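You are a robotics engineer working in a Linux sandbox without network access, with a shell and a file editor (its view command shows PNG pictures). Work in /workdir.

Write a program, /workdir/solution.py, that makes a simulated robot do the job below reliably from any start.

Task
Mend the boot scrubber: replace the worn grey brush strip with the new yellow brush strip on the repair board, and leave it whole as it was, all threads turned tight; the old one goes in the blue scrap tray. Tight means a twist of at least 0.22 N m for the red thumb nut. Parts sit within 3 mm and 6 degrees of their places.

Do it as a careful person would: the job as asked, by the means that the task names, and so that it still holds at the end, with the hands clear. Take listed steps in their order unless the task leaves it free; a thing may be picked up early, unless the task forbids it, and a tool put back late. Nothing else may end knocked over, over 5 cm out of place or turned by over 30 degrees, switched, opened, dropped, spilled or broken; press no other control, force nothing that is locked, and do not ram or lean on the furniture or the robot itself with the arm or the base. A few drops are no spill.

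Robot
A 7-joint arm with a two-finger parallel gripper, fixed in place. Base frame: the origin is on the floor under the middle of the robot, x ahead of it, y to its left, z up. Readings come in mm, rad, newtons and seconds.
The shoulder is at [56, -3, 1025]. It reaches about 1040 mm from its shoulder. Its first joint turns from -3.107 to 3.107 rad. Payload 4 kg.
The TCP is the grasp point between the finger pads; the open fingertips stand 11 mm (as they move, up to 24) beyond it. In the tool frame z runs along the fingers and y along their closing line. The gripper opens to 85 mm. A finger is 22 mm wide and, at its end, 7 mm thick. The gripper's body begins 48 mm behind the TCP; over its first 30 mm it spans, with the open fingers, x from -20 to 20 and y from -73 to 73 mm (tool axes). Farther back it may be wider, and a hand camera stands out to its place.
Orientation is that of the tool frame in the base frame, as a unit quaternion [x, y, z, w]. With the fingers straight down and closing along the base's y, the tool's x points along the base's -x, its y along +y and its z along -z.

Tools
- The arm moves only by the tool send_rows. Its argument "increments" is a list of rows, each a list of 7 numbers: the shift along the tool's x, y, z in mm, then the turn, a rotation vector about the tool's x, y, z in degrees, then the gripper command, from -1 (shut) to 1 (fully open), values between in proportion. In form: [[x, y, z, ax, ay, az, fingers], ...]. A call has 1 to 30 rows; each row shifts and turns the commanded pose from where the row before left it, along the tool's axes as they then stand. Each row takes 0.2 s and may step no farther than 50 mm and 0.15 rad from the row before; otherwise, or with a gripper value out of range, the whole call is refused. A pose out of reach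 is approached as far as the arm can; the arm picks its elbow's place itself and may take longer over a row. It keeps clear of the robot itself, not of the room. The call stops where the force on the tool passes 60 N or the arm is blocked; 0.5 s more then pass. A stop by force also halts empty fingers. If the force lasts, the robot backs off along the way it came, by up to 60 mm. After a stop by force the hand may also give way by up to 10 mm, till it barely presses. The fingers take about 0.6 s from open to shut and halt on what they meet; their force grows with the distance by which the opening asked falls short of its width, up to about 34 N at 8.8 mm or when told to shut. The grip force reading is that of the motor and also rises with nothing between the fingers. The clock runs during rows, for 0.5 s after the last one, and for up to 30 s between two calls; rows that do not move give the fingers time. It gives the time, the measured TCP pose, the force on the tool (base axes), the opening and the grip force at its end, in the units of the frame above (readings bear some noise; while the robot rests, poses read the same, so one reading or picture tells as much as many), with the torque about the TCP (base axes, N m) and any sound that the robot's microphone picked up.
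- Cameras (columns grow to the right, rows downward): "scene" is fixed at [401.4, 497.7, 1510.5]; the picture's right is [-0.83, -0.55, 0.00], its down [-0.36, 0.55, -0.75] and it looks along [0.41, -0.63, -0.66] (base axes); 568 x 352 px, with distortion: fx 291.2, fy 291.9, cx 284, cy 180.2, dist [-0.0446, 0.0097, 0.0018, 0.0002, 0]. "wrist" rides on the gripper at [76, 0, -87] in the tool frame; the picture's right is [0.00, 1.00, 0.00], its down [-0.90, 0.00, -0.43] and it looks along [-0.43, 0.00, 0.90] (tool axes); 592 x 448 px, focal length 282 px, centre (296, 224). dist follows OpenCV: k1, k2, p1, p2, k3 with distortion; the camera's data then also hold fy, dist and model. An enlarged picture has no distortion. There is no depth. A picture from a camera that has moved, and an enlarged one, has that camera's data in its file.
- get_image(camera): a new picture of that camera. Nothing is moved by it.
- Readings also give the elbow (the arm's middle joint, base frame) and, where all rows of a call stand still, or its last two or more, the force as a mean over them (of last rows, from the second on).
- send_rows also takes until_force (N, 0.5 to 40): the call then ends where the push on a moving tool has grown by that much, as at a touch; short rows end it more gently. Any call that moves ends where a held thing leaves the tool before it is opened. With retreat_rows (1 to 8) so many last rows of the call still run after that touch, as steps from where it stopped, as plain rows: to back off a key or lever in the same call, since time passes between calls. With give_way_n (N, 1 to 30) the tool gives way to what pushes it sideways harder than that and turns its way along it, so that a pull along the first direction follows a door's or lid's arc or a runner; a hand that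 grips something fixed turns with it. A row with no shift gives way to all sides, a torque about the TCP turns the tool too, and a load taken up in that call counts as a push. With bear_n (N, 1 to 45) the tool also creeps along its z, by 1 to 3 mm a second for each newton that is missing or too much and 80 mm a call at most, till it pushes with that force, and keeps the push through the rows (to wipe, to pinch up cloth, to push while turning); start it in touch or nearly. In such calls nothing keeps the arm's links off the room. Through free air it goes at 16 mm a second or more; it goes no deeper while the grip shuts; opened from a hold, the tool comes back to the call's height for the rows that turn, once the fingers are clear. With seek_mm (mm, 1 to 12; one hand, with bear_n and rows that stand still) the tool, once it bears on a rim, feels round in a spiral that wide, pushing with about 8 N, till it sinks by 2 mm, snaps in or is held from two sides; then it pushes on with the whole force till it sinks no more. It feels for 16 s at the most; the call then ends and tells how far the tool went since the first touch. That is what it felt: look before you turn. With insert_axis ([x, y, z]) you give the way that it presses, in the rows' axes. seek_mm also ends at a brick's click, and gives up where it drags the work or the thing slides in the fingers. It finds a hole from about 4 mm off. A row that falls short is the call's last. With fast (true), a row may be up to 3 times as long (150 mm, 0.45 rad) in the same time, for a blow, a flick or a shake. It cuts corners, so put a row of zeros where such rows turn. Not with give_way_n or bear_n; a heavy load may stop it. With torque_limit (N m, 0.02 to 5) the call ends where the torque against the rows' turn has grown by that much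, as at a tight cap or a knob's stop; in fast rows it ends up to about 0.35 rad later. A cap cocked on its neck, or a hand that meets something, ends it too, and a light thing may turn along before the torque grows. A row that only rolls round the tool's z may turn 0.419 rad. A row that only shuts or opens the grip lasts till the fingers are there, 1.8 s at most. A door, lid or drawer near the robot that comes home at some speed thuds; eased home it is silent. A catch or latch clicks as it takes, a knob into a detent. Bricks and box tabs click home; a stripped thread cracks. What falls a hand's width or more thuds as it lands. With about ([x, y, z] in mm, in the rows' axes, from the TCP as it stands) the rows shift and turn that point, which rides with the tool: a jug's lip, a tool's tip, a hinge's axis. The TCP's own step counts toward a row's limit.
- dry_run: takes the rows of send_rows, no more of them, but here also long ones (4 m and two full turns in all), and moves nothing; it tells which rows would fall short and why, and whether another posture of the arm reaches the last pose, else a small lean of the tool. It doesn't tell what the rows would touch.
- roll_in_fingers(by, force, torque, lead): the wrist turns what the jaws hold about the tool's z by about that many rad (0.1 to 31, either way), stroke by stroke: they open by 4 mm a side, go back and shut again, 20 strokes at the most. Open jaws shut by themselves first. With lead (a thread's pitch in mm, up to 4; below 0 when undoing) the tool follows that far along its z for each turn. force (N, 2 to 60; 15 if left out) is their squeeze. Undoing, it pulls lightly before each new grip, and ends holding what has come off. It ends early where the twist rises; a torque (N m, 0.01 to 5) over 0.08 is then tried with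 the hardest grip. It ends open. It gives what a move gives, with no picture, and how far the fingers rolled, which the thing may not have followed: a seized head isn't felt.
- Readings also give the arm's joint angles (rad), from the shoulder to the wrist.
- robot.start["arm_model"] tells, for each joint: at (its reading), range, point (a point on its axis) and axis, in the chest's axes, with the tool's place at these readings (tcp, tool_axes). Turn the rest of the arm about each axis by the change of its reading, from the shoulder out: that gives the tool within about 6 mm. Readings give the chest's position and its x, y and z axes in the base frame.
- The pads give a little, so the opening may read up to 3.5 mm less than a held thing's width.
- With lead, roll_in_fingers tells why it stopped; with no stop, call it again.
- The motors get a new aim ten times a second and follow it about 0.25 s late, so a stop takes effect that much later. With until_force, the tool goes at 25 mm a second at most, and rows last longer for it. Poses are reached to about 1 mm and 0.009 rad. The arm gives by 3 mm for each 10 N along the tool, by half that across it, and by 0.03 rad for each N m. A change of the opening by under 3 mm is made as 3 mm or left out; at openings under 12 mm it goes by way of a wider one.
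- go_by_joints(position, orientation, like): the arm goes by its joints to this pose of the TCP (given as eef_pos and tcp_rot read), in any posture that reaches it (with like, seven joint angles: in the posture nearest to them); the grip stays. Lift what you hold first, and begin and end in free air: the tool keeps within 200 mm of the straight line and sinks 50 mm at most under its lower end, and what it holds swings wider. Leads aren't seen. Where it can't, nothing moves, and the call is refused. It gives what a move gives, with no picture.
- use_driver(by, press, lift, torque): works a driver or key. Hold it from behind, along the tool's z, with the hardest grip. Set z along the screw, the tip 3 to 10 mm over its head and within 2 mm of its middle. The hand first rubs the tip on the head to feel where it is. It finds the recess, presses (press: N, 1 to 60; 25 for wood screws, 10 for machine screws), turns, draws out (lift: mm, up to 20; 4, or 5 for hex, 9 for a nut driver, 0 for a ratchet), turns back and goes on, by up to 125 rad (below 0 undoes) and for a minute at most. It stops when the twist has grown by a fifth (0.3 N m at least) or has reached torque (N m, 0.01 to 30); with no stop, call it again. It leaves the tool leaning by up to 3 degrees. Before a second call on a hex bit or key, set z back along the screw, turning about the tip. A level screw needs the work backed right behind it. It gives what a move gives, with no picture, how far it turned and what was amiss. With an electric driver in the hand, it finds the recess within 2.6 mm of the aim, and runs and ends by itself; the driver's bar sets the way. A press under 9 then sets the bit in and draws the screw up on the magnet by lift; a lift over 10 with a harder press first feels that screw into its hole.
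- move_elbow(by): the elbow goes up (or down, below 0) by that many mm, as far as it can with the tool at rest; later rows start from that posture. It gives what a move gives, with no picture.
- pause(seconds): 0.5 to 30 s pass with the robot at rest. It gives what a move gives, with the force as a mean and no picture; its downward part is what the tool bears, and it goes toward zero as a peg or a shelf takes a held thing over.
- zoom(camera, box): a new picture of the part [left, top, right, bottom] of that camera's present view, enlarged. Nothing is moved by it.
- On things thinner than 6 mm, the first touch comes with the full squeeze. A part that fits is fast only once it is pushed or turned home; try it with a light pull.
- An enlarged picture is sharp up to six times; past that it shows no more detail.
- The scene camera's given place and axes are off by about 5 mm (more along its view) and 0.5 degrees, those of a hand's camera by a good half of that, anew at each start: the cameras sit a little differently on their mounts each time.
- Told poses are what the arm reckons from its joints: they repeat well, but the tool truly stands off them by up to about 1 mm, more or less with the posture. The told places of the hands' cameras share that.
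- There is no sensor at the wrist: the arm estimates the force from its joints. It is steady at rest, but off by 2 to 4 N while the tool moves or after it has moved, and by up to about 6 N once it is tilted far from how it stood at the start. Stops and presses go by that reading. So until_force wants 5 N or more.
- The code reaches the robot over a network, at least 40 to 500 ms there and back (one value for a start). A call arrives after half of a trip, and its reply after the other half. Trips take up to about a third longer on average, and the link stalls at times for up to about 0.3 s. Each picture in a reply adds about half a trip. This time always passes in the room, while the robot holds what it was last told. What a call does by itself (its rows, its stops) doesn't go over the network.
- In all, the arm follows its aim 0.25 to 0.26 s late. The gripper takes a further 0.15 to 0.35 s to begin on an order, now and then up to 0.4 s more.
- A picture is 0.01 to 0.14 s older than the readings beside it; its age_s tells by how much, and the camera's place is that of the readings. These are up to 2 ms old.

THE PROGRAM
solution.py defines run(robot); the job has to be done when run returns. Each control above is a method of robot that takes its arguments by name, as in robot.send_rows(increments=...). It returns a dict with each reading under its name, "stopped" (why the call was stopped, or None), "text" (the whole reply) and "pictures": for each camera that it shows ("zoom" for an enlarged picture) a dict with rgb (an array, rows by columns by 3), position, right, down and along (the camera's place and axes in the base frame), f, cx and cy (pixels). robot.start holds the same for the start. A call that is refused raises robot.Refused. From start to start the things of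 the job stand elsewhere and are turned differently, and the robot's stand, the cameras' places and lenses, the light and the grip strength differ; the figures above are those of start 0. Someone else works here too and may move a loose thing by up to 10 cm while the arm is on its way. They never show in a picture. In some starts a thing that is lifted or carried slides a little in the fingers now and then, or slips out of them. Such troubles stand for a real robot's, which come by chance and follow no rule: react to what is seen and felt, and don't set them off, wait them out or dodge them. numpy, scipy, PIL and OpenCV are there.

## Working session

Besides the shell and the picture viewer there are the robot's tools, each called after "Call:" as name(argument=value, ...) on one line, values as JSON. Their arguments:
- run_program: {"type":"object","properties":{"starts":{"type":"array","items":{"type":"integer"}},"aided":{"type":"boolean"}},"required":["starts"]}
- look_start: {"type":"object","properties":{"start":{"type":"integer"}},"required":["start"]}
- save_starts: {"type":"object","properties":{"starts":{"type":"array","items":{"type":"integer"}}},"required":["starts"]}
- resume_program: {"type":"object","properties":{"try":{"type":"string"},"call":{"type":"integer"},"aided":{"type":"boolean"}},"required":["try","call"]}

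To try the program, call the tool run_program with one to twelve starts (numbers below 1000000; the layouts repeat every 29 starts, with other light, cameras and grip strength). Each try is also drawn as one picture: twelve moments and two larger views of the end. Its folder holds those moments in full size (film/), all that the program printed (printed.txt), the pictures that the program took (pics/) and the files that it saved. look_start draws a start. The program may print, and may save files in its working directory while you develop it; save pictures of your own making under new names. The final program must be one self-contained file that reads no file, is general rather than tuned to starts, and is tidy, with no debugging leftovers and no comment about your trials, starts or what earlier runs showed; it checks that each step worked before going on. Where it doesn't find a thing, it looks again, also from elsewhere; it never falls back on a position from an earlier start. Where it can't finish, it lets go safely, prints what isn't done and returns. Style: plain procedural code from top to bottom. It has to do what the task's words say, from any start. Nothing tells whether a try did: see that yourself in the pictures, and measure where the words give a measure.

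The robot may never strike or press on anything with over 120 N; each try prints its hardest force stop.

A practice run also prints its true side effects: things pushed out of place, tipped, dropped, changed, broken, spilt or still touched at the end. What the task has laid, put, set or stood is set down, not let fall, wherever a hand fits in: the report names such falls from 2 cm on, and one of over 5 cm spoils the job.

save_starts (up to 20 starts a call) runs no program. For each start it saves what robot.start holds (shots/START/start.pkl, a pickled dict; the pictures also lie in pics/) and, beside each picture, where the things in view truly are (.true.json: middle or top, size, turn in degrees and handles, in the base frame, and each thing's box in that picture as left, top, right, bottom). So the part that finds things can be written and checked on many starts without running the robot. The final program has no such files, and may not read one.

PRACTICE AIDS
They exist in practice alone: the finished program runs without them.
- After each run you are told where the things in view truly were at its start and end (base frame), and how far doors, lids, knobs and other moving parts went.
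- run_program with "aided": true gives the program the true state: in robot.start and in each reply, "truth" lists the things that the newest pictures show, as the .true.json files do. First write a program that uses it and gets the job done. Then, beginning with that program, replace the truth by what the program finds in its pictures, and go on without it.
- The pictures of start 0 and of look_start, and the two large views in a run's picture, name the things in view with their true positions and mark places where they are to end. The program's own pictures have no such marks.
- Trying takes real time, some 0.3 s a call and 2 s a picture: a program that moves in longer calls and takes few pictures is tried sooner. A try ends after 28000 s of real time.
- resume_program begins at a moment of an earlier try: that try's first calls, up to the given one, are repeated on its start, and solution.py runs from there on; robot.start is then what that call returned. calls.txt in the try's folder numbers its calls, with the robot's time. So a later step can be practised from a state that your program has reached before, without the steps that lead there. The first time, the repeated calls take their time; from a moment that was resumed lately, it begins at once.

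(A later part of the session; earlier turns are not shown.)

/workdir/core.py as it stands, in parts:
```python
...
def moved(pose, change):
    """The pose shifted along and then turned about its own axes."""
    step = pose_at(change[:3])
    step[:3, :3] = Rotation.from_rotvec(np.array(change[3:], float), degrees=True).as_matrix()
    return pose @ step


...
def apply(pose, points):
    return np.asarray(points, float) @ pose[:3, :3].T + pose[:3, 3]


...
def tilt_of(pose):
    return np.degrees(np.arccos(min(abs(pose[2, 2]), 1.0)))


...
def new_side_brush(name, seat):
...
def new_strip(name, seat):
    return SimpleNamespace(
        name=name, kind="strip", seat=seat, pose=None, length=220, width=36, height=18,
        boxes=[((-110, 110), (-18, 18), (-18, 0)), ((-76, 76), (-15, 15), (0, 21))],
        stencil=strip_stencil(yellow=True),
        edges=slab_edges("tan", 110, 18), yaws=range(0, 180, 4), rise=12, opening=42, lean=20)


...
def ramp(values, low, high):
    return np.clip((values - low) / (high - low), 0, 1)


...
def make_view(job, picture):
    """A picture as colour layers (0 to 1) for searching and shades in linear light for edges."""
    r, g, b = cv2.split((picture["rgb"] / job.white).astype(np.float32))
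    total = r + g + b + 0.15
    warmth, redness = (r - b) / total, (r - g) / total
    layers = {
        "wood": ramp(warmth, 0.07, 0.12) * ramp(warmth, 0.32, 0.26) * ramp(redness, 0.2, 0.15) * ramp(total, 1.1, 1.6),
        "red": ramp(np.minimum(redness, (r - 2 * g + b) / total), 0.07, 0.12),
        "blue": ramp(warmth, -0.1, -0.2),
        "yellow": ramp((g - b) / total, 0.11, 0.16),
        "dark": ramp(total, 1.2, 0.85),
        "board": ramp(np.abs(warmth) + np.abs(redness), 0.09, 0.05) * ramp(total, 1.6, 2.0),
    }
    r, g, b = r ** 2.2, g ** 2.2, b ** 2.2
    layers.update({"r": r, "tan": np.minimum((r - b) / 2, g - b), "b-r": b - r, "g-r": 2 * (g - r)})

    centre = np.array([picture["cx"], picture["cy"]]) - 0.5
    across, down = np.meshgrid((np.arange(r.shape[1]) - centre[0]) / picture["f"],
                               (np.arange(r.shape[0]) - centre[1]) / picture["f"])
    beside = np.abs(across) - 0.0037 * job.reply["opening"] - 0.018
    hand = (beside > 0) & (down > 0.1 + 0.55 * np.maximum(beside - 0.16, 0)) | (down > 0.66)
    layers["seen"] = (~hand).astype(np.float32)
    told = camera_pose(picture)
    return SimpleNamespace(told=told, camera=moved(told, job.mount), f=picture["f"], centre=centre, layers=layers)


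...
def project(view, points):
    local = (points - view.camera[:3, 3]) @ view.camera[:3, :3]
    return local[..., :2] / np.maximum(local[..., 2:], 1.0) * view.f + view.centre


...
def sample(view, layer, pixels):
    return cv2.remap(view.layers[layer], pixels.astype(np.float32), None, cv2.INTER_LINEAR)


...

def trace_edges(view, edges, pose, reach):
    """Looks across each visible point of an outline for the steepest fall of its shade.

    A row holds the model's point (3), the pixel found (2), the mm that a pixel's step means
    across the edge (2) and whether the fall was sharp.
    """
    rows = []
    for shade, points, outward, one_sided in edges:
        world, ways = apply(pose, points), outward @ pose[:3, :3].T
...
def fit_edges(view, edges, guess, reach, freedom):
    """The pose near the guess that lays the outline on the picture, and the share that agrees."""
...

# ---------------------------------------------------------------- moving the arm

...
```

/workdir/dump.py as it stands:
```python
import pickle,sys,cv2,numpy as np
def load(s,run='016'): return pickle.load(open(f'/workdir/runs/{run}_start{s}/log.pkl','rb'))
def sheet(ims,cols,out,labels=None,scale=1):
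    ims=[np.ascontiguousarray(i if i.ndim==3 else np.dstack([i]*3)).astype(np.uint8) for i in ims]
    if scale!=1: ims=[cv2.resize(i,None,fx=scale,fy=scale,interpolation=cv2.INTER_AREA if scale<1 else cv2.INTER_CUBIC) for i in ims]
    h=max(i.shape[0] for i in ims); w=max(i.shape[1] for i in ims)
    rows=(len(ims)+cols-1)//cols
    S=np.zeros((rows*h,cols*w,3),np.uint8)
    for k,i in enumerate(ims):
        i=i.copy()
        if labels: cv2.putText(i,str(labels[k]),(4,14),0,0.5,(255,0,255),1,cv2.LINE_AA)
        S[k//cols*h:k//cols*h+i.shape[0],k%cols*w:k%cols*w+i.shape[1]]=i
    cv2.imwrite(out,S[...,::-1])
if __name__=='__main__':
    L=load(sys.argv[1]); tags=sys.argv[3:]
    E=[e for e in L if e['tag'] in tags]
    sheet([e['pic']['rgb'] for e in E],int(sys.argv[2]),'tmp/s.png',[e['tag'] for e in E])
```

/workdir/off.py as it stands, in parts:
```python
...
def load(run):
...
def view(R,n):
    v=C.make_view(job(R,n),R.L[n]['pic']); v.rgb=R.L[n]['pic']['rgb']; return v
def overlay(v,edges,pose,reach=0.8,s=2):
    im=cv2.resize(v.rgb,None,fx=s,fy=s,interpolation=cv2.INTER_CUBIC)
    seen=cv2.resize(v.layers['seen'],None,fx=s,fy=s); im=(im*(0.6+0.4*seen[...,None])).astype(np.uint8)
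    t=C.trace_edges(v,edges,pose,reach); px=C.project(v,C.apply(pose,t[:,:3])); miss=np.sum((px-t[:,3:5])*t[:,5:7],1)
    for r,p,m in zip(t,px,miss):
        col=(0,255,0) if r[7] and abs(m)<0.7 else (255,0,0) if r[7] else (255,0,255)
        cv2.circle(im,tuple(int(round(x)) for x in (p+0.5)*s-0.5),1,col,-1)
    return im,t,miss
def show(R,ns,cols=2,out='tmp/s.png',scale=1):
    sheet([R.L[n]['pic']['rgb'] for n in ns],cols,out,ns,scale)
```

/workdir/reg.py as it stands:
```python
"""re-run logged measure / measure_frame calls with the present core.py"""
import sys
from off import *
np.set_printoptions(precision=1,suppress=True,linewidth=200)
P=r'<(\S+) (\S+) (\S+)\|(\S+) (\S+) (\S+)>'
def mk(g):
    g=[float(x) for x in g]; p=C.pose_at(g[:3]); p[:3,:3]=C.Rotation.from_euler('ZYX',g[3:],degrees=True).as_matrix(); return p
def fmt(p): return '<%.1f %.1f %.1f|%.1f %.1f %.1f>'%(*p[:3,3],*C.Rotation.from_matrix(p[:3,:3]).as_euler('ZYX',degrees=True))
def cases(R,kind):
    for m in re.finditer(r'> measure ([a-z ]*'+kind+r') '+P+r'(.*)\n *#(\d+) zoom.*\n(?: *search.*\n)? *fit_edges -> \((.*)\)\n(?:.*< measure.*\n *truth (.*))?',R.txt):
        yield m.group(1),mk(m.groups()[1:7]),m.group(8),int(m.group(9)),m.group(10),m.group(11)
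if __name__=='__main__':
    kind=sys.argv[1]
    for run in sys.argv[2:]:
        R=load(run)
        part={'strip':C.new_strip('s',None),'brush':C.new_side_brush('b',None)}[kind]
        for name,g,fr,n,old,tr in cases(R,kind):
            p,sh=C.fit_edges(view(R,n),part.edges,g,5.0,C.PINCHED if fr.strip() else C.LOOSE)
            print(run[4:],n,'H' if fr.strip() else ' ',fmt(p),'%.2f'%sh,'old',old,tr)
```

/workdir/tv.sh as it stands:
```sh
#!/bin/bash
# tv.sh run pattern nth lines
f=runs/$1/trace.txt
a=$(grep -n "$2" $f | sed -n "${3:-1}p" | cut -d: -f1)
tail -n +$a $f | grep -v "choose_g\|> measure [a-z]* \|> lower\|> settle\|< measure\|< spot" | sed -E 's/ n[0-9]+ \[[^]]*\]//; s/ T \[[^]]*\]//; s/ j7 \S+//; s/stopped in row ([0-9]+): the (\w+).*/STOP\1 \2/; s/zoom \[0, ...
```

View /workdir/tmp/s.png

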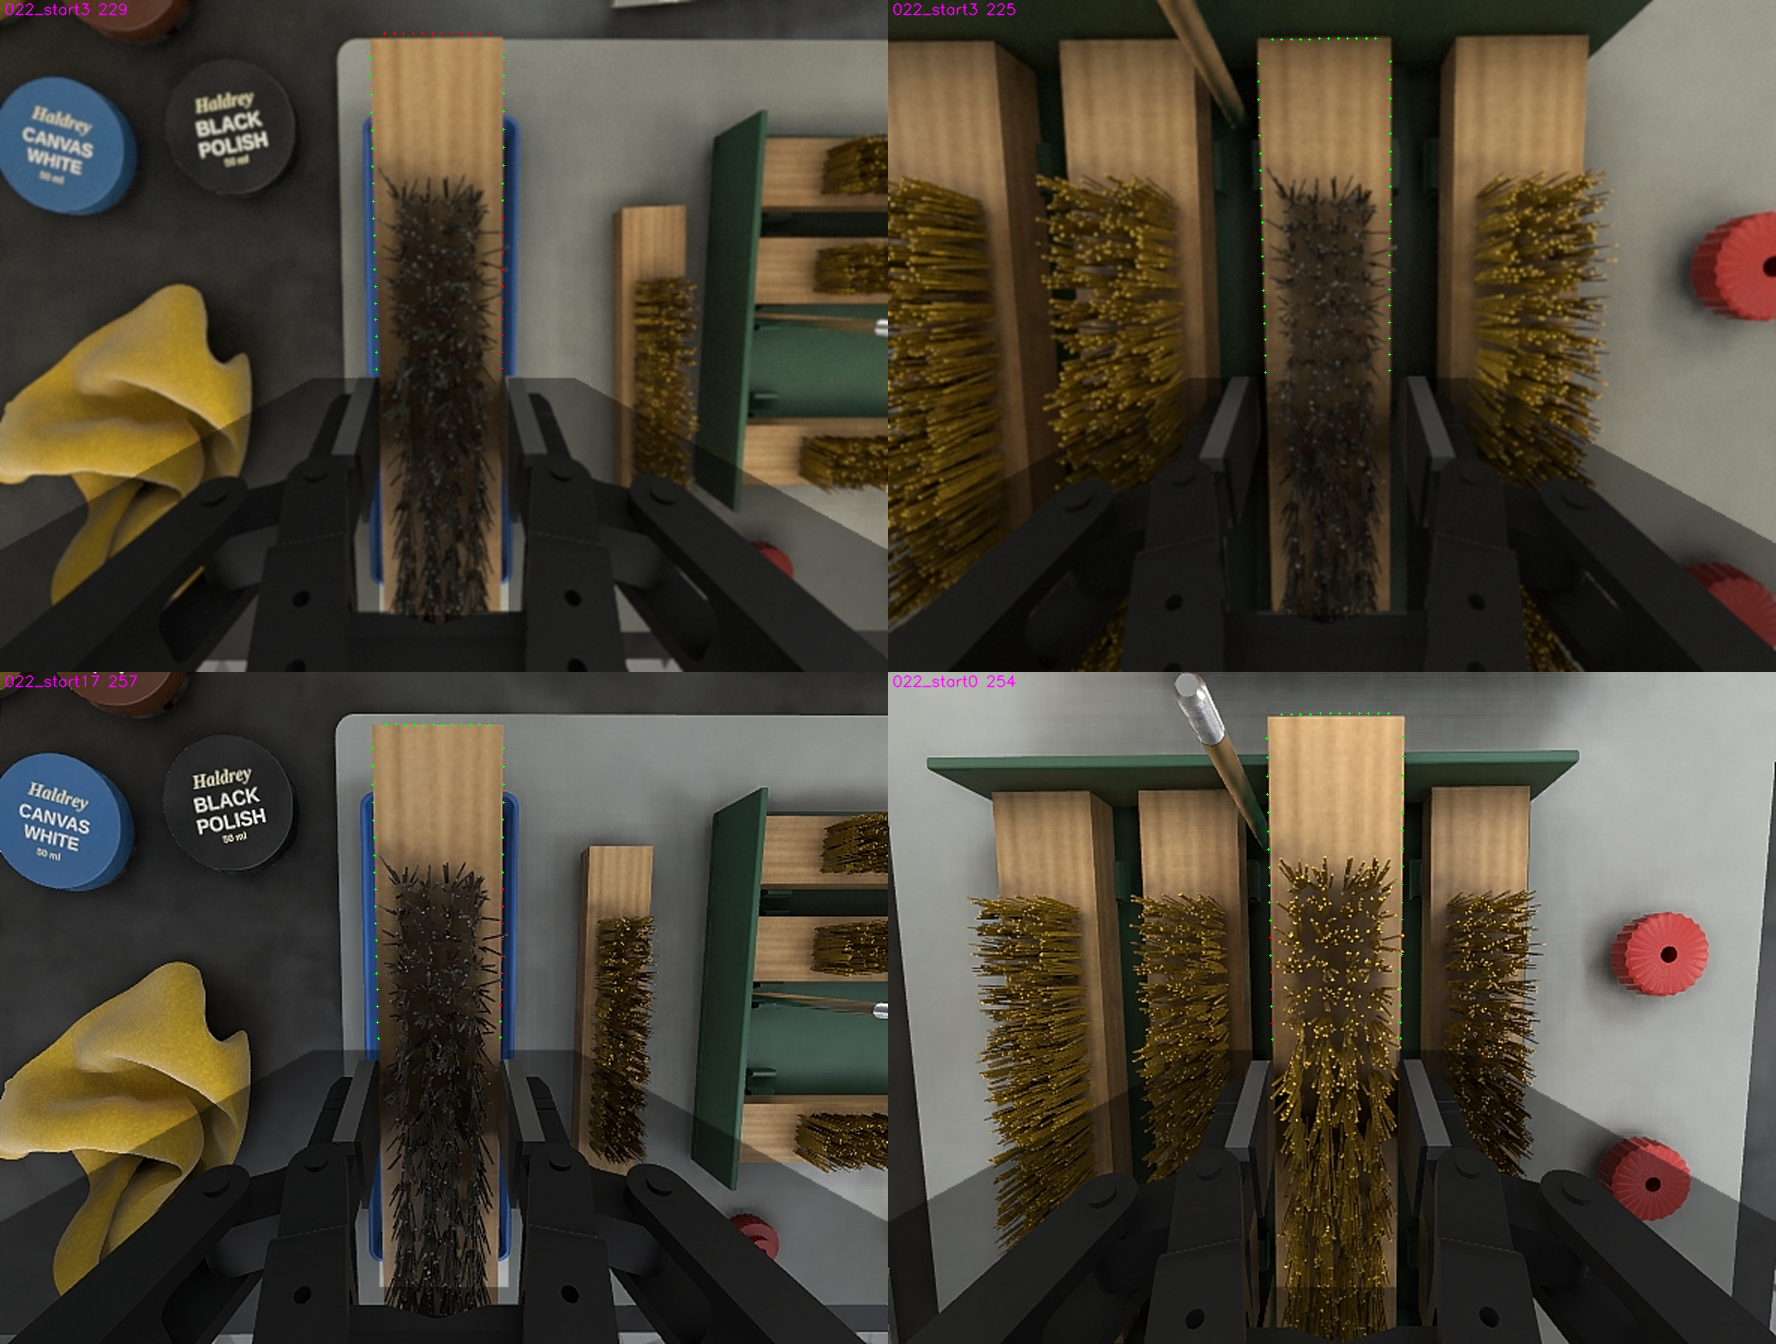

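```bash
cd /workdir; cp core.py tmp/core_v2.py; sed -i 's/"tan": np.minimum((r - b) \/ 2, g - b)/"tan": np.clip((r - b) \/ 2, 0, np.maximum(g - b, 0))/' core.py; cat > tmp/r2.py <<'E'
import sys; sys.path.insert(0,'/workdir')
from reg import *
import glob
kind=sys.argv[1]
part={'strip':C.new_strip('s',None),'brush':C.new_side_brush('b',None)}[kind]
S=[]
for run in sorted(glob.glob('/workdir/runs/%s_*'%sys.argv[2])):
    run=run.split('/')[-1]; R=load(run)
    for name,g,fr,n,old,tr in cases(R,kind):
        p,sh=C.fit_edges(view(R,n),part.edges,g,5.0,C.PINCHED if fr.strip() else C.LOOSE)
        if not tr: 
            print(run[4:],n,'H' if fr.strip() else ' ',name,fmt(p),'%.2f'%sh,'old',old,'NOTRUTH'); continue
        m=re.match(r'\[(.*?)\] (\S+) (\S+) \[(.*?)\]',tr); c=eval(m[1]); foot=eval(m[4])[0]
        if kind=='strip': z=c[2]+(-0.5 if 'worn' in name else -1.5)
        else: z=c[2]+36
        pitch=C.tilt_of(p)
        e=(p[2,3]-z,pitch-float(m[3]),sh); S.append(e)
        if abs(e[0]-1)>2.5 or abs(e[1])>1.5 or sh<0.8: print(run[4:],n,'H' if fr.strip() else ' ',name,fmt(p),'%.2f'%sh,'old',old,tr)
S=np.array(S); print(len(S),S.mean(0),S.std(0),np.percentile(S[:,2],[1,5,25,50])*100)
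E
python3 tmp/r2.py strip 022
```

```text
start0 229 H worn strip <625.8 87.9 901.2|179.5 1.1 0.1> 0.88 old <625.4 87.8 906.2|179.7 -1.1 0.1>,0.92 [625.0, 88.0, 904.0] 0.0 0 [885.0, 923.0]
start0 263 H new strip <622.9 -189.3 778.0|-89.2 -5.1 0.1> 0.70 old <622.9 -189.4 778.6|-89.3 -4.7 0.1>,0.68 NOTRUTH
start0 264   new strip <622.9 -189.3 777.6|-89.2 -5.4 0.1> 0.68 old <622.9 -189.3 778.0|-89.2 -5.2 0.1>,0.68 NOTRUTH
start0 278 H new strip <623.0 -189.2 779.3|-89.4 -4.3 0.1> 0.68 old <622.8 -189.0 777.4|-89.2 -5.7 0.1>,0.67 NOTRUTH
start0 279   new strip <622.1 -190.0 773.5|-89.0 -7.1 0.0> 0.57 old <621.9 -189.2 772.3|-88.7 -8.9 0.0>,0.61 NOTRUTH
start1 230 H worn strip <575.9 237.4 902.8|-179.8 0.9 -0.2> 0.93 old <576.8 236.0 916.3|-178.9 -6.4 -0.3>,0.88 [575.0, 237.0, 905.0] 0.0 0 [887.0, 924.0]
start1 243 H worn strip <737.2 -97.1 902.1|89.7 2.1 -0.2> 0.74 old <737.2 -97.0 902.1|89.7 2.1 -0.2>,0.74 [736.0, -97.0, 904.0] -90.0 1 [884.0, 924.0]
start1 256   worn strip <737.0 -95.9 778.3|90.0 -0.3 0.0> 0.72 old <736.9 -95.9 778.3|90.1 -0.3 0.0>,0.70 NOTRUTH
start1 266   worn strip <735.4 -96.0 778.5|89.9 -0.3 0.0> 0.74 old <735.4 -95.9 778.5|89.9 -0.3 0.0>,0.74 [735.0, -97.0, 777.0] -90.0 0 [759.0, 796.0]
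start1 270 H worn strip <576.8 237.1 901.5|-178.8 0.6 -0.2> 0.88 old <577.3 235.6 915.6|-177.9 -6.4 -0.3>,0.68 NOTRUTH
start12 226   worn strip <623.9 -39.2 788.1|90.0 0.7 0.0> 1.00 old <623.9 -39.1 788.1|90.0 0.7 0.0>,1.00 [623.0, -41.0, 785.0] -90.0 0 [767.0, 804.0]
start12 248   new strip <625.3 135.2 780.1|0.0 -0.8 0.0> 1.00 old <625.2 135.2 780.2|0.0 -0.8 0.0>,1.00 [625.0, 135.0, 778.0] 0.0 0 [759.0, 798.0]
start12 256   new strip <625.5 135.4 780.1|-0.0 -0.0 0.0> 0.91 old <625.5 135.4 780.1|-0.0 -0.0 0.0>,0.93 [625.0, 135.0, 778.0] 0.0 0 [759.0, 798.0]
start12 277   new strip <624.3 -38.9 787.6|-89.9 0.3 0.0> 0.80 old <624.3 -38.9 787.6|-89.9 0.3 -0.0>,0.80 [623.0, -40.0, 786.0] -90.0 0 [767.0, 806.0]
start22 230 H worn strip <669.8 58.7 900.9|174.3 2.0 -0.1> 0.87 old <669.5 59.1 905.8|174.2 -0.2 -0.1>,0.91 [669.0, 59.0, 904.0] -6.0 0 [885.0, 923.0]
start23 259 H worn strip <575.8 137.7 902.8|-180.0 1.5 -0.3> 0.90 old <577.1 135.9 921.6|-178.9 -8.4 -0.4>,0.80 [575.0, 138.0, 906.0] 0.0 0 [887.0, 925.0]
start23 266 H worn strip <425.9 -333.0 907.2|89.2 -0.2 0.0> 0.80 old <425.9 -333.0 907.7|89.2 -0.4 0.1>,0.81 [425.0, -333.0, 906.0] -91.0 0 [887.0, 925.0]
start23 279   worn strip <268.6 -286.6 769.7|89.7 0.0 0.0> 0.00 old <272.6 -277.3 799.4|89.6 6.1 -0.0>,0.26 NOTRUTH
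start25 261 H new strip <623.1 -89.7 829.4|-90.3 -0.8 0.0> 0.95 old <623.1 -89.7 829.4|-90.3 -0.8 -0.0>,0.95 [624.0, -90.0, 829.0] -90.0 5 [807.0, 852.0]
start25 265 H new strip <623.0 -89.5 810.8|-90.3 -0.0 0.1> 0.95 old <623.0 -89.6 810.8|-90.3 -0.0 0.1>,0.95 [623.0, -90.0, 811.0] -90.0 5 [790.0, 832.0]
start25 267 H new strip <622.3 -89.9 800.9|-89.9 -0.0 0.0> 0.95 old <622.3 -89.9 801.0|-89.9 -0.0 0.0>,0.95 [623.0, -90.0, 801.0] -90.0 5 [780.0, 822.0]
start25 271 H new strip <624.0 -89.1 787.0|-90.1 -0.2 0.6> 1.00 old <624.0 -89.1 787.0|-90.1 -0.1 0.6>,1.00 [624.0, -90.0, 787.0] -90.0 3 [767.0, 808.0]
start25 272   new strip <624.0 -89.1 787.0|-90.1 -0.2 0.6> 1.00 old <624.0 -89.1 787.0|-90.1 -0.1 0.6>,1.00 [624.0, -90.0, 787.0] -90.0 3 [767.0, 808.0]
start26 237 H worn strip <625.6 237.9 900.1|179.6 1.0 0.1> 0.84 old <624.9 237.8 905.0|179.7 -0.9 0.1>,0.82 [625.0, 237.0, 903.0] 0.0 1 [883.0, 922.0]
start28 232   worn strip <673.9 -189.2 786.2|90.1 -0.1 -0.0> 0.76 old <673.9 -189.2 786.2|90.1 -0.1 -0.0>,0.76 [673.0, -190.0, 785.0] -90.0 0 [767.0, 804.0]
start28 236 H worn strip <675.9 88.3 902.8|-179.9 1.2 -0.0> 0.75 old <675.0 88.4 906.4|-179.9 0.1 0.0>,0.97 [675.0, 88.0, 904.0] 0.0 0 [885.0, 924.0]
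start28 264 H new strip <674.2 -189.7 810.8|-90.2 -0.1 -0.1> 0.79 old <674.2 -189.7 810.8|-90.2 -0.1 -0.1>,0.79 [674.0, -191.0, 811.0] -90.0 0 [791.0, 831.0]
start28 270 H new strip <673.6 -189.6 786.3|-89.7 0.1 -0.1> 0.78 old <673.6 -189.6 786.3|-89.7 0.1 -0.1>,0.77 [673.0, -191.0, 786.0] -90.0 0 [767.0, 806.0]
start28 271   new strip <673.6 -189.6 786.3|-89.7 0.1 -0.1> 0.77 old <673.6 -189.6 786.3|-89.7 0.1 -0.1>,0.77 [673.0, -191.0, 786.0] -90.0 0 [767.0, 806.0]
start3 245   worn strip <477.2 -236.2 882.2|90.6 6.2 0.0> 0.33 old <477.2 -236.1 882.2|90.6 6.1 0.0>,0.33 NOTRUTH
start3 273   worn strip <470.1 -235.0 778.2|-89.9 -1.1 0.0> 0.80 old <470.1 -235.0 778.2|-89.9 -1.1 0.0>,0.80 [469.0, -236.0, 777.0] -90.0 0 [759.0, 796.0]
start3 297   worn strip <471.1 -235.6 778.3|-89.7 -0.7 0.0> 0.78 old <471.1 -235.6 778.3|-89.7 -0.7 0.0>,0.78 [470.0, -236.0, 777.0] -90.0 0 [759.0, 796.0]
start3 308   worn strip <471.5 -235.0 778.2|-89.6 -1.0 0.0> 0.76 old <471.5 -235.0 778.1|-89.6 -1.0 0.0>,0.76 [471.0, -236.0, 777.0] -90.0 0 [759.0, 796.0]
start9 228   worn strip <622.9 -139.6 786.8|90.0 0.0 0.0> 0.77 old <622.9 -139.6 786.8|90.0 0.0 0.0>,0.77 [623.0, -140.0, 785.0] -90.0 0 [767.0, 804.0]
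start9 258   worn strip <785.6 -139.0 778.4|90.1 0.2 -0.0> 0.64 old <785.6 -138.9 778.5|90.1 0.2 -0.0>,0.64 NOTRUTH
start9 268   worn strip <785.8 -139.0 778.3|-89.9 0.1 -0.0> 0.70 old <785.8 -139.0 778.4|-89.9 0.0 0.0>,0.70 NOTRUTH
start9 279   worn strip <785.6 -139.3 778.4|-89.9 0.2 -0.0> 0.70 old <785.6 -139.3 778.4|-89.9 0.2 0.0>,0.70 NOTRUTH
start9 289   worn strip <785.8 -138.8 778.9|-89.9 0.3 -0.0> 0.62 old <785.8 -138.8 778.9|-89.9 0.3 -0.0>,0.62 NOTRUTH
start9 299   worn strip <785.8 -139.4 778.6|-89.9 0.2 -0.0> 0.69 old <785.8 -139.4 778.6|-89.9 0.1 -0.0>,0.69 NOTRUTH
start9 309   worn strip <785.8 -139.0 778.6|-89.9 0.0 -0.0> 0.69 old <785.8 -139.0 778.6|-89.9 -0.0 -0.0>,0.69 NOTRUTH
start9 319   worn strip <785.7 -139.2 778.6|-90.0 0.0 -0.0> 0.64 old <785.7 -139.2 778.7|-90.0 0.0 -0.0>,0.64 NOTRUTH
start9 330   worn strip <785.4 -139.1 778.5|-90.0 0.1 -0.0> 0.64 old <785.4 -139.1 778.5|-89.9 0.1 -0.0>,0.64 NOTRUTH
178 [1.6 0.2 0.9] [1.1 0.8 0.1] [74.8 79.  85.7 94.5]
```

```bash
cd /workdir; cat > tmp/h.py <<'E'
import sys; sys.path.insert(0,'/workdir')
from reg import *
part=C.new_strip('s',None); ims=[];lab=[]
for a in sys.argv[1:]:
    run,n=a.split(':'); n=int(n)
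    R=load(run)
    name,g,fr,n,old,tr=[c for c in cases(R,'strip') if c[3]==n][0]
    v=view(R,n); p,sh=C.fit_edges(v,part.edges,g,5.0,C.PINCHED if fr.strip() else C.LOOSE)
    im,t,m=overlay(v,part.edges,p,0.8,1.5); ims.append(im); lab.append(run+' %d'%n); print(fmt(g),fmt(p),sh,tr)
sheet(ims,2,'tmp/s.png',lab,1)
E
python3 tmp/h.py 022_start9:289 022_start0:263 022_start28:270 022_start1:243; ./tv.sh 022_start0 "#255 " 1 40
```

```text
<785.8 -139.0 778.8|-89.9 0.0 0.0> <785.8 -138.8 778.9|-89.9 0.3 -0.0> 0.625 None
<623.9 -190.0 785.5|-90.0 0.1 0.1> <622.9 -189.3 778.0|-89.2 -5.1 0.1> 0.696969696969697 None
<673.5 -189.5 786.7|-89.8 0.0 -0.1> <673.6 -189.6 786.3|-89.7 0.1 -0.1> 0.7792207792207793 [673.0, -191.0, 786.0] -90.0 0 [767.0, 806.0]
<736.7 -96.6 907.1|90.1 -0.2 -0.2> <737.2 -97.1 902.1|89.7 2.1 -0.2> 0.7384615384615385 [736.0, -97.0, 904.0] -90.0 1 [884.0, 924.0]

 #255 t447 <624.0 -190.8 835.5|-89.7 -20.0 -0.4> F [1.2, -2.0, -0.3] o 36.0 < lower -0.21
 < line_up <623.7 -190.8 798.7|-89.8 -20.1 -180.0>
 #256 t449 <623.2 -190.5 824.0|-89.9 -20.1 0.4> F [0.8, -3.3, 0.3] o 36.0 < lower 0.29
 #257 pic fit (<623.8 -189.4 810.8|-90.0 -0.0 0.4>,0.87) truth [623.0, -190.0, 811.0] -90.0 0 [792.0, 831.0]
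 > line_up <623.8 -189.7 785.2|90.0 0.0 0.0> 8.00
 #258 t450 <623.9 -190.9 813.2|-89.8 -19.9 0.1> F [0.4, -2.6, -2.3] o 36.0 < lower -0.19
 #259 pic fit (<624.0 -190.0 799.8|-90.0 0.2 0.1>,0.86) truth [624.0, -190.0, 801.0] -90.0 0 [781.0, 820.0]
 #260 t452 <622.8 -190.6 806.3|-89.6 -20.1 -0.3> F [0.5, -2.7, -3.4] o 36.0 < lower -0.29
 #261 t452 <623.8 -190.6 806.3|-89.6 -20.3 -0.3> F [1.2, -2.1, -3.9] o 36.0
 < line_up <623.8 -190.6 798.6|-89.7 -20.1 -180.0>
 #262 t454 <623.8 -190.9 798.9|-89.8 -20.0 0.1> F [-1.4, -0.4, 2.7] o 36.0 < lower 4.31
 #263 pic fit (<622.9 -189.4 778.6|-89.3 -4.7 0.1>,0.68)
 > sits_right new strip
 #264 pic fit (<622.9 -189.3 778.0|-89.2 -5.2 0.1>,0.68)
 < sits_right False
 > sight_frame new strip
 #265 t457 <623.3 -191.0 913.9|-89.8 -20.0 0.2> F [1.7, -2.6, -0.2] o 36.0
 #266 t458 <623.4 -191.0 916.6|-89.8 -20.0 0.2> F [1.6, -2.1, -0.9] o 36.0
 > measure_frame 
 #267 pic fit (<650.4 -189.5 759.2|-0.0 0.0 0.0>,0.84)
 #268 t459 <624.1 -190.5 916.7|-89.6 -20.1 -0.3> F [1.8, -2.5, 0.5] o 36.0
 > slide_in_strip <623.4 -189.5 785.2|90.0 0.0 0.0>
 > line_up <623.4 -189.5 785.2|90.0 0.0 0.0> 37.00
 #269 t463 <623.5 -190.3 843.7|-89.9 -20.3 0.4> F [1.0, -1.8, -0.7] o 36.0 < lower 1.11
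 #270 pic fit (<624.0 -189.5 830.5|-90.0 -0.1 0.4>,0.87) truth [624.0, -190.0, 831.0] -90.0 0 [811.0, 851.0]
 #271 t464 <623.2 -190.5 835.2|-89.7 -20.1 -0.3> F [2.1, -1.5, -0.1] o 36.0 < lower -0.22
 < line_up <623.0 -190.4 798.4|-89.8 -20.2 180.0>
 #272 t465 <623.4 -190.6 823.3|-89.7 -20.1 -0.1> F [2.3, -2.0, -2.2] o 36.0 < lower -0.12
 #273 pic fit (<623.4 -189.5 809.9|-90.0 -0.1 -0.1>,0.86) truth [623.0, -190.0, 811.0] -90.0 0 [791.0, 831.0]
 > line_up <623.4 -189.5 785.2|90.0 0.0 0.0> 8.00
 #274 t467 <622.9 -190.6 813.0|-89.9 -20.2 0.1> F [1.1, -0.6, -1.9] o 36.0 < lower -0.57
 #275 pic fit (<623.3 -189.6 799.9|-90.1 -0.1 0.1>,0.86) truth [623.0, -190.0, 801.0] -90.0 0 [781.0, 820.0]
 #276 t468 <623.1 -190.5 806.6|-89.9 -20.2 0.1> F [1.8, 0.1, -1.6] o 36.0 < lower 0.29
 < line_up <623.0 -190.6 798.3|-89.8 -20.1 -180.0>
 #277 t469 <623.4 -190.8 799.0|-89.9 -20.2 0.1> F [1.3, -0.4, 6.0] o 36.0 < lower 4.69
 #278 pic fit (<622.8 -189.0 777.4|-89.2 -5.7 0.1>,0.67)
 > sits_right new strip
 #279 pic fit (<621.9 -189.2 772.3|-88.7 -8.9 0.0>,0.61)
 < sits_right False
```

View /workdir/tmp/s.png

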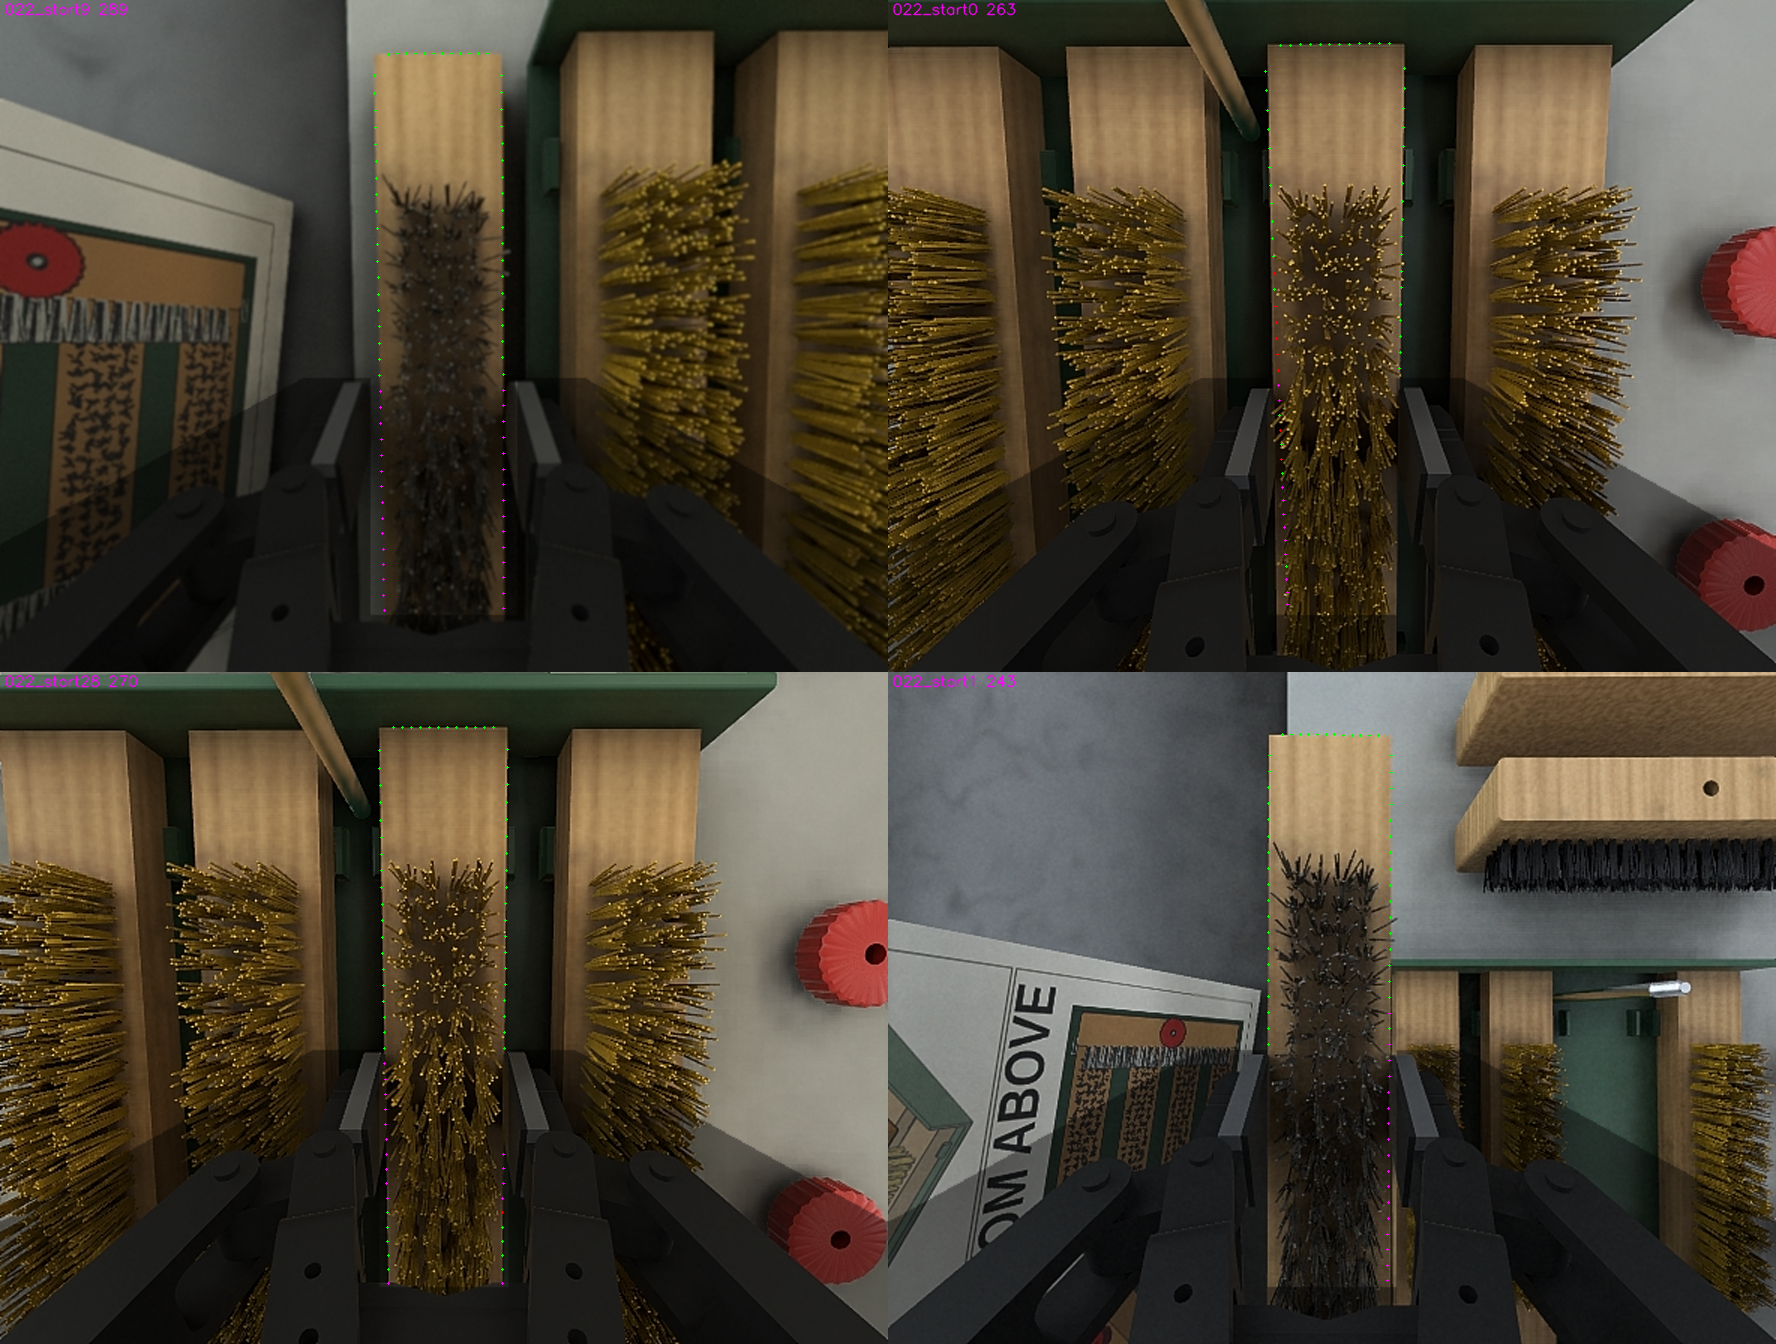

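```bash
cd /workdir; python3 - <<'E'
s=open('core.py').read()
a=s.index('def trace_edges'); b=s.index('# ---------------------------------------------------------------- moving the arm')
new='''def trace_edges(view, edges, pose, span):
    """Reads each shade across the visible points of an outline, in half pixels up to the span.

    Gives the model's points, their pixels, the outward direction there, and at each offset the
    shade's fall and that fall's strength (0 to 1) for the light that there is.
    """
    offsets = np.arange(-span - 1.5, span + 1.6, 0.5)
    runs = []
    for shade, points, outward, one_sided in edges:
        world, ways = apply(pose, points), outward @ pose[:3, :3].T
        pixels = project(view, world)
        along = project(view, world + np.cross(pose[:3, 2], ways)) - pixels
        normal = along[:, ::-1] * [1, -1] / np.maximum(np.linalg.norm(along, axis=1, keepdims=True), 1e-6)
        normal *= np.sign(np.sum((project(view, world + ways) - pixels) * normal, axis=1))[:, None]
        across = pixels[:, None] + offsets[:, None] * normal[:, None]
        profile = np.mean([sample(view, shade, across + shift * along[:, None]) for shift in (-0.4, 0, 0.4)], axis=0)
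        profile = cv2.GaussianBlur(profile, (9, 1), 1.6)
        fall = profile[:, :-6] - profile[:, 6:]
        strength = ramp(fall / (np.maximum(profile[:, :-6], 0) + 0.03), 0.1, 0.5)
        visible = sample(view, "seen", pixels[:, None])[:, 0] > 0.9
        if one_sided:
            visible &= np.sum((view.camera[:3, 3] - world) * ways, axis=1) < 1.0
        runs.append([column[visible] for column in (points, pixels, normal, fall, strength)])
    return [np.vstack(column) for column in zip(*runs)]


def fit_edges(view, edges, guess, reach, freedom):
    """The pose near the guess that lays the outline on the picture, and the share that agrees."""
    pixel = np.linalg.norm(guess[:3, 3] - view.camera[:3, 3]) / view.f
    span = int(reach / pixel) + 3
    points, pixels, normal, fall, strength = trace_edges(view, edges, guess, span)
    if len(points) < 10:
        return guess, 0.0

    def shifts(change):
        return np.sum((project(view, apply(moved(guess, change * freedom), points)) - pixels) * normal, axis=1)

    # Ever narrower clouds of trial poses find the one that lies on the most edges.
    change, chance = np.zeros(6), np.random.default_rng(0)
    slopes = 100 * np.column_stack([shifts(step) for step in 0.01 * np.eye(6)])
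    for spread in np.geomspace(span / 3, 0.4, 6):
        scatter = np.linalg.inv(slopes.T @ slopes / len(points) / spread ** 2 + 9 * np.eye(6))
        trials = chance.multivariate_normal(change, scatter, 1500)
        columns = np.clip(2 * (trials @ slopes.T + span) + 0.5, 0, 4 * span).astype(int)
        scores = cv2.GaussianBlur(strength, (0, 1), spread)[np.arange(len(points)), columns].mean(axis=1)
        change = trials[np.argsort(scores - 0.05 * np.sum(trials ** 2, axis=1))[-10:]].mean(axis=0)

    # The steepest fall beside each point then gives it exactly.
    for _ in range(2):
        span = int(0.8 / pixel) + 2
        points, pixels, normal, fall, strength = trace_edges(view, edges, moved(guess, change * freedom), span)
        rows, peak = np.arange(len(points)), np.argmax(fall[:, 1:-1], axis=1) + 1
        before, at, after = (fall[rows, peak + k] for k in (-1, 0, 1))
        found = peak / 2 - span + 0.25 * (before - after) / np.minimum(before - 2 * at + after, -1e-6)
        sharp = (strength[rows, peak] > 0.3) & (at >= before) & (at >= after)
        spread = max(0.2 / pixel, 0.6)
        change = least_squares(lambda trial: np.append(
            spread * np.arctan((shifts(trial) - found)[sharp] / spread), 0.2 / pixel * trial), change).x
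    agree = sharp & (np.abs(shifts(change) - found) < max(min(reach / 5, 0.7) / pixel, 1.2))
    return moved(guess, change * freedom), agree.sum() / max(len(points), 20)


'''
open('core.py','w').write(s[:a]+new+s[b:])
s=open('off.py').read()
a=s.index('    t=C.trace_edges'); b=s.index('def show')
s=s[:a]+'''    pts,px,nrm,fall,st=C.trace_edges(v,edges,pose,3); pk=np.argmax(fall,1); miss=pk/2-3
    for p,m,q in zip(px,miss,st[np.arange(len(pk)),pk]):
        col=(0,255,0) if q>0.3 and abs(m)<1.6 else (255,0,0) if q>0.3 else (255,0,255)
        cv2.circle(im,tuple(int(round(x)) for x in (p+0.5)*s-0.5),1,col,-1)
    return im,pts,miss
'''+s[b:]
open('off.py','w').write(s)
E
time python3 tmp/r2.py strip 022
```

```text
start0 263 H new strip <624.0 -190.2 785.6|-90.0 0.1 0.1> 0.90 old <622.9 -189.4 778.6|-89.3 -4.7 0.1>,0.68 NOTRUTH
start0 264   new strip <624.1 -190.2 785.6|-90.0 0.1 0.1> 0.90 old <622.9 -189.3 778.0|-89.2 -5.2 0.1>,0.68 NOTRUTH
start0 278 H new strip <624.0 -189.9 785.7|-90.1 0.1 0.1> 0.90 old <622.8 -189.0 777.4|-89.2 -5.7 0.1>,0.67 NOTRUTH
start0 279   new strip <624.0 -189.9 785.7|-90.1 0.1 0.1> 0.90 old <621.9 -189.2 772.3|-88.7 -8.9 0.0>,0.61 NOTRUTH
start1 256   worn strip <737.0 -95.8 778.3|90.0 -0.2 0.0> 0.89 old <736.9 -95.9 778.3|90.1 -0.3 0.0>,0.70 NOTRUTH
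start1 270 H worn strip <576.4 237.1 901.5|-178.8 0.7 -0.2> 0.88 old <577.3 235.6 915.6|-177.9 -6.4 -0.3>,0.68 NOTRUTH
start12 226   worn strip <623.9 -39.1 788.1|90.0 0.7 0.0> 1.00 old <623.9 -39.1 788.1|90.0 0.7 0.0>,1.00 [623.0, -41.0, 785.0] -90.0 0 [767.0, 804.0]
start12 248   new strip <625.3 135.2 780.1|0.0 -0.8 0.0> 1.00 old <625.2 135.2 780.2|0.0 -0.8 0.0>,1.00 [625.0, 135.0, 778.0] 0.0 0 [759.0, 798.0]
start12 256   new strip <625.5 135.4 780.0|-0.0 -0.1 0.0> 0.96 old <625.5 135.4 780.1|-0.0 -0.0 0.0>,0.93 [625.0, 135.0, 778.0] 0.0 0 [759.0, 798.0]
start17 264 H worn strip <578.6 -279.2 907.5|89.5 -0.8 -0.1> 0.63 old <578.7 -279.5 907.6|89.5 -0.7 -0.1>,0.81 [578.0, -280.0, 905.0] -91.0 0 [887.0, 924.0]
start23 259 H worn strip <576.2 137.9 903.9|179.9 0.5 -0.3> 0.94 old <577.1 135.9 921.6|-178.9 -8.4 -0.4>,0.80 [575.0, 138.0, 906.0] 0.0 0 [887.0, 925.0]
start23 266 H worn strip <426.0 -331.7 907.8|89.2 -0.5 0.0> 0.67 old <425.9 -333.0 907.7|89.2 -0.4 0.1>,0.81 [425.0, -333.0, 906.0] -91.0 0 [887.0, 925.0]
start23 279   worn strip <275.0 -285.2 773.9|90.4 1.0 0.0> 0.07 old <272.6 -277.3 799.4|89.6 6.1 -0.0>,0.26 NOTRUTH
start25 261 H new strip <623.1 -89.6 829.2|-90.3 -0.9 0.0> 0.80 old <623.1 -89.7 829.4|-90.3 -0.8 -0.0>,0.95 [624.0, -90.0, 829.0] -90.0 5 [807.0, 852.0]
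start25 265 H new strip <623.0 -89.5 810.6|-90.3 -0.1 0.1> 0.82 old <623.0 -89.6 810.8|-90.3 -0.0 0.1>,0.95 [623.0, -90.0, 811.0] -90.0 5 [790.0, 832.0]
start25 267 H new strip <622.3 -89.8 800.9|-89.9 -0.1 0.0> 0.82 old <622.3 -89.9 801.0|-89.9 -0.0 0.0>,0.95 [623.0, -90.0, 801.0] -90.0 5 [780.0, 822.0]
start25 271 H new strip <624.0 -89.1 787.0|-90.1 -0.2 0.6> 0.85 old <624.0 -89.1 787.0|-90.1 -0.1 0.6>,1.00 [624.0, -90.0, 787.0] -90.0 3 [767.0, 808.0]
start25 272   new strip <624.0 -89.1 787.1|-90.1 -0.1 0.6> 0.84 old <624.0 -89.1 787.0|-90.1 -0.1 0.6>,1.00 [624.0, -90.0, 787.0] -90.0 3 [767.0, 808.0]
start26 237 H worn strip <626.2 237.8 900.8|179.6 0.1 0.1> 0.92 old <624.9 237.8 905.0|179.7 -0.9 0.1>,0.82 [625.0, 237.0, 903.0] 0.0 1 [883.0, 922.0]
start3 229 H worn strip <624.2 238.1 902.0|-179.4 0.1 -0.1> 0.92 old <624.0 236.6 916.4|-178.4 -6.5 -0.1>,0.84 [623.0, 237.0, 904.0] 1.0 0 [885.0, 923.0]
start3 245   worn strip <477.2 -235.8 882.3|90.4 2.9 0.0> 0.37 old <477.2 -236.1 882.2|90.6 6.1 0.0>,0.33 NOTRUTH
start9 258   worn strip <785.7 -139.1 778.7|90.1 -0.1 0.0> 0.95 old <785.6 -138.9 778.5|90.1 0.2 -0.0>,0.64 NOTRUTH
start9 268   worn strip <785.8 -139.1 778.5|-90.0 0.2 -0.0> 0.95 old <785.8 -139.0 778.4|-89.9 0.0 0.0>,0.70 NOTRUTH
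start9 279   worn strip <785.6 -139.4 778.5|-89.9 0.3 -0.0> 0.96 old <785.6 -139.3 778.4|-89.9 0.2 0.0>,0.70 NOTRUTH
start9 289   worn strip <785.8 -138.7 778.6|-90.0 0.1 -0.0> 0.95 old <785.8 -138.8 778.9|-89.9 0.3 -0.0>,0.62 NOTRUTH
start9 299   worn strip <785.8 -139.4 778.6|-90.0 0.2 -0.0> 0.95 old <785.8 -139.4 778.6|-89.9 0.1 -0.0>,0.69 NOTRUTH
start9 309   worn strip <785.8 -139.1 778.7|-89.9 0.1 -0.0> 0.96 old <785.8 -139.0 778.6|-89.9 -0.0 -0.0>,0.69 NOTRUTH
start9 319   worn strip <785.7 -139.2 778.7|-90.0 0.1 -0.0> 0.95 old <785.7 -139.2 778.7|-90.0 0.0 -0.0>,0.64 NOTRUTH
start9 330   worn strip <785.4 -139.0 778.4|-90.0 0.0 -0.0> 0.94 old <785.4 -139.1 778.5|-89.9 0.1 -0.0>,0.64 NOTRUTH
178 [1.6 0.2 1. ] [1.  0.8 0.1] [76.9 84.8 90.6 98.9]
real	0m11.524s
user	0m16.529s
sys	0m0.511s
```

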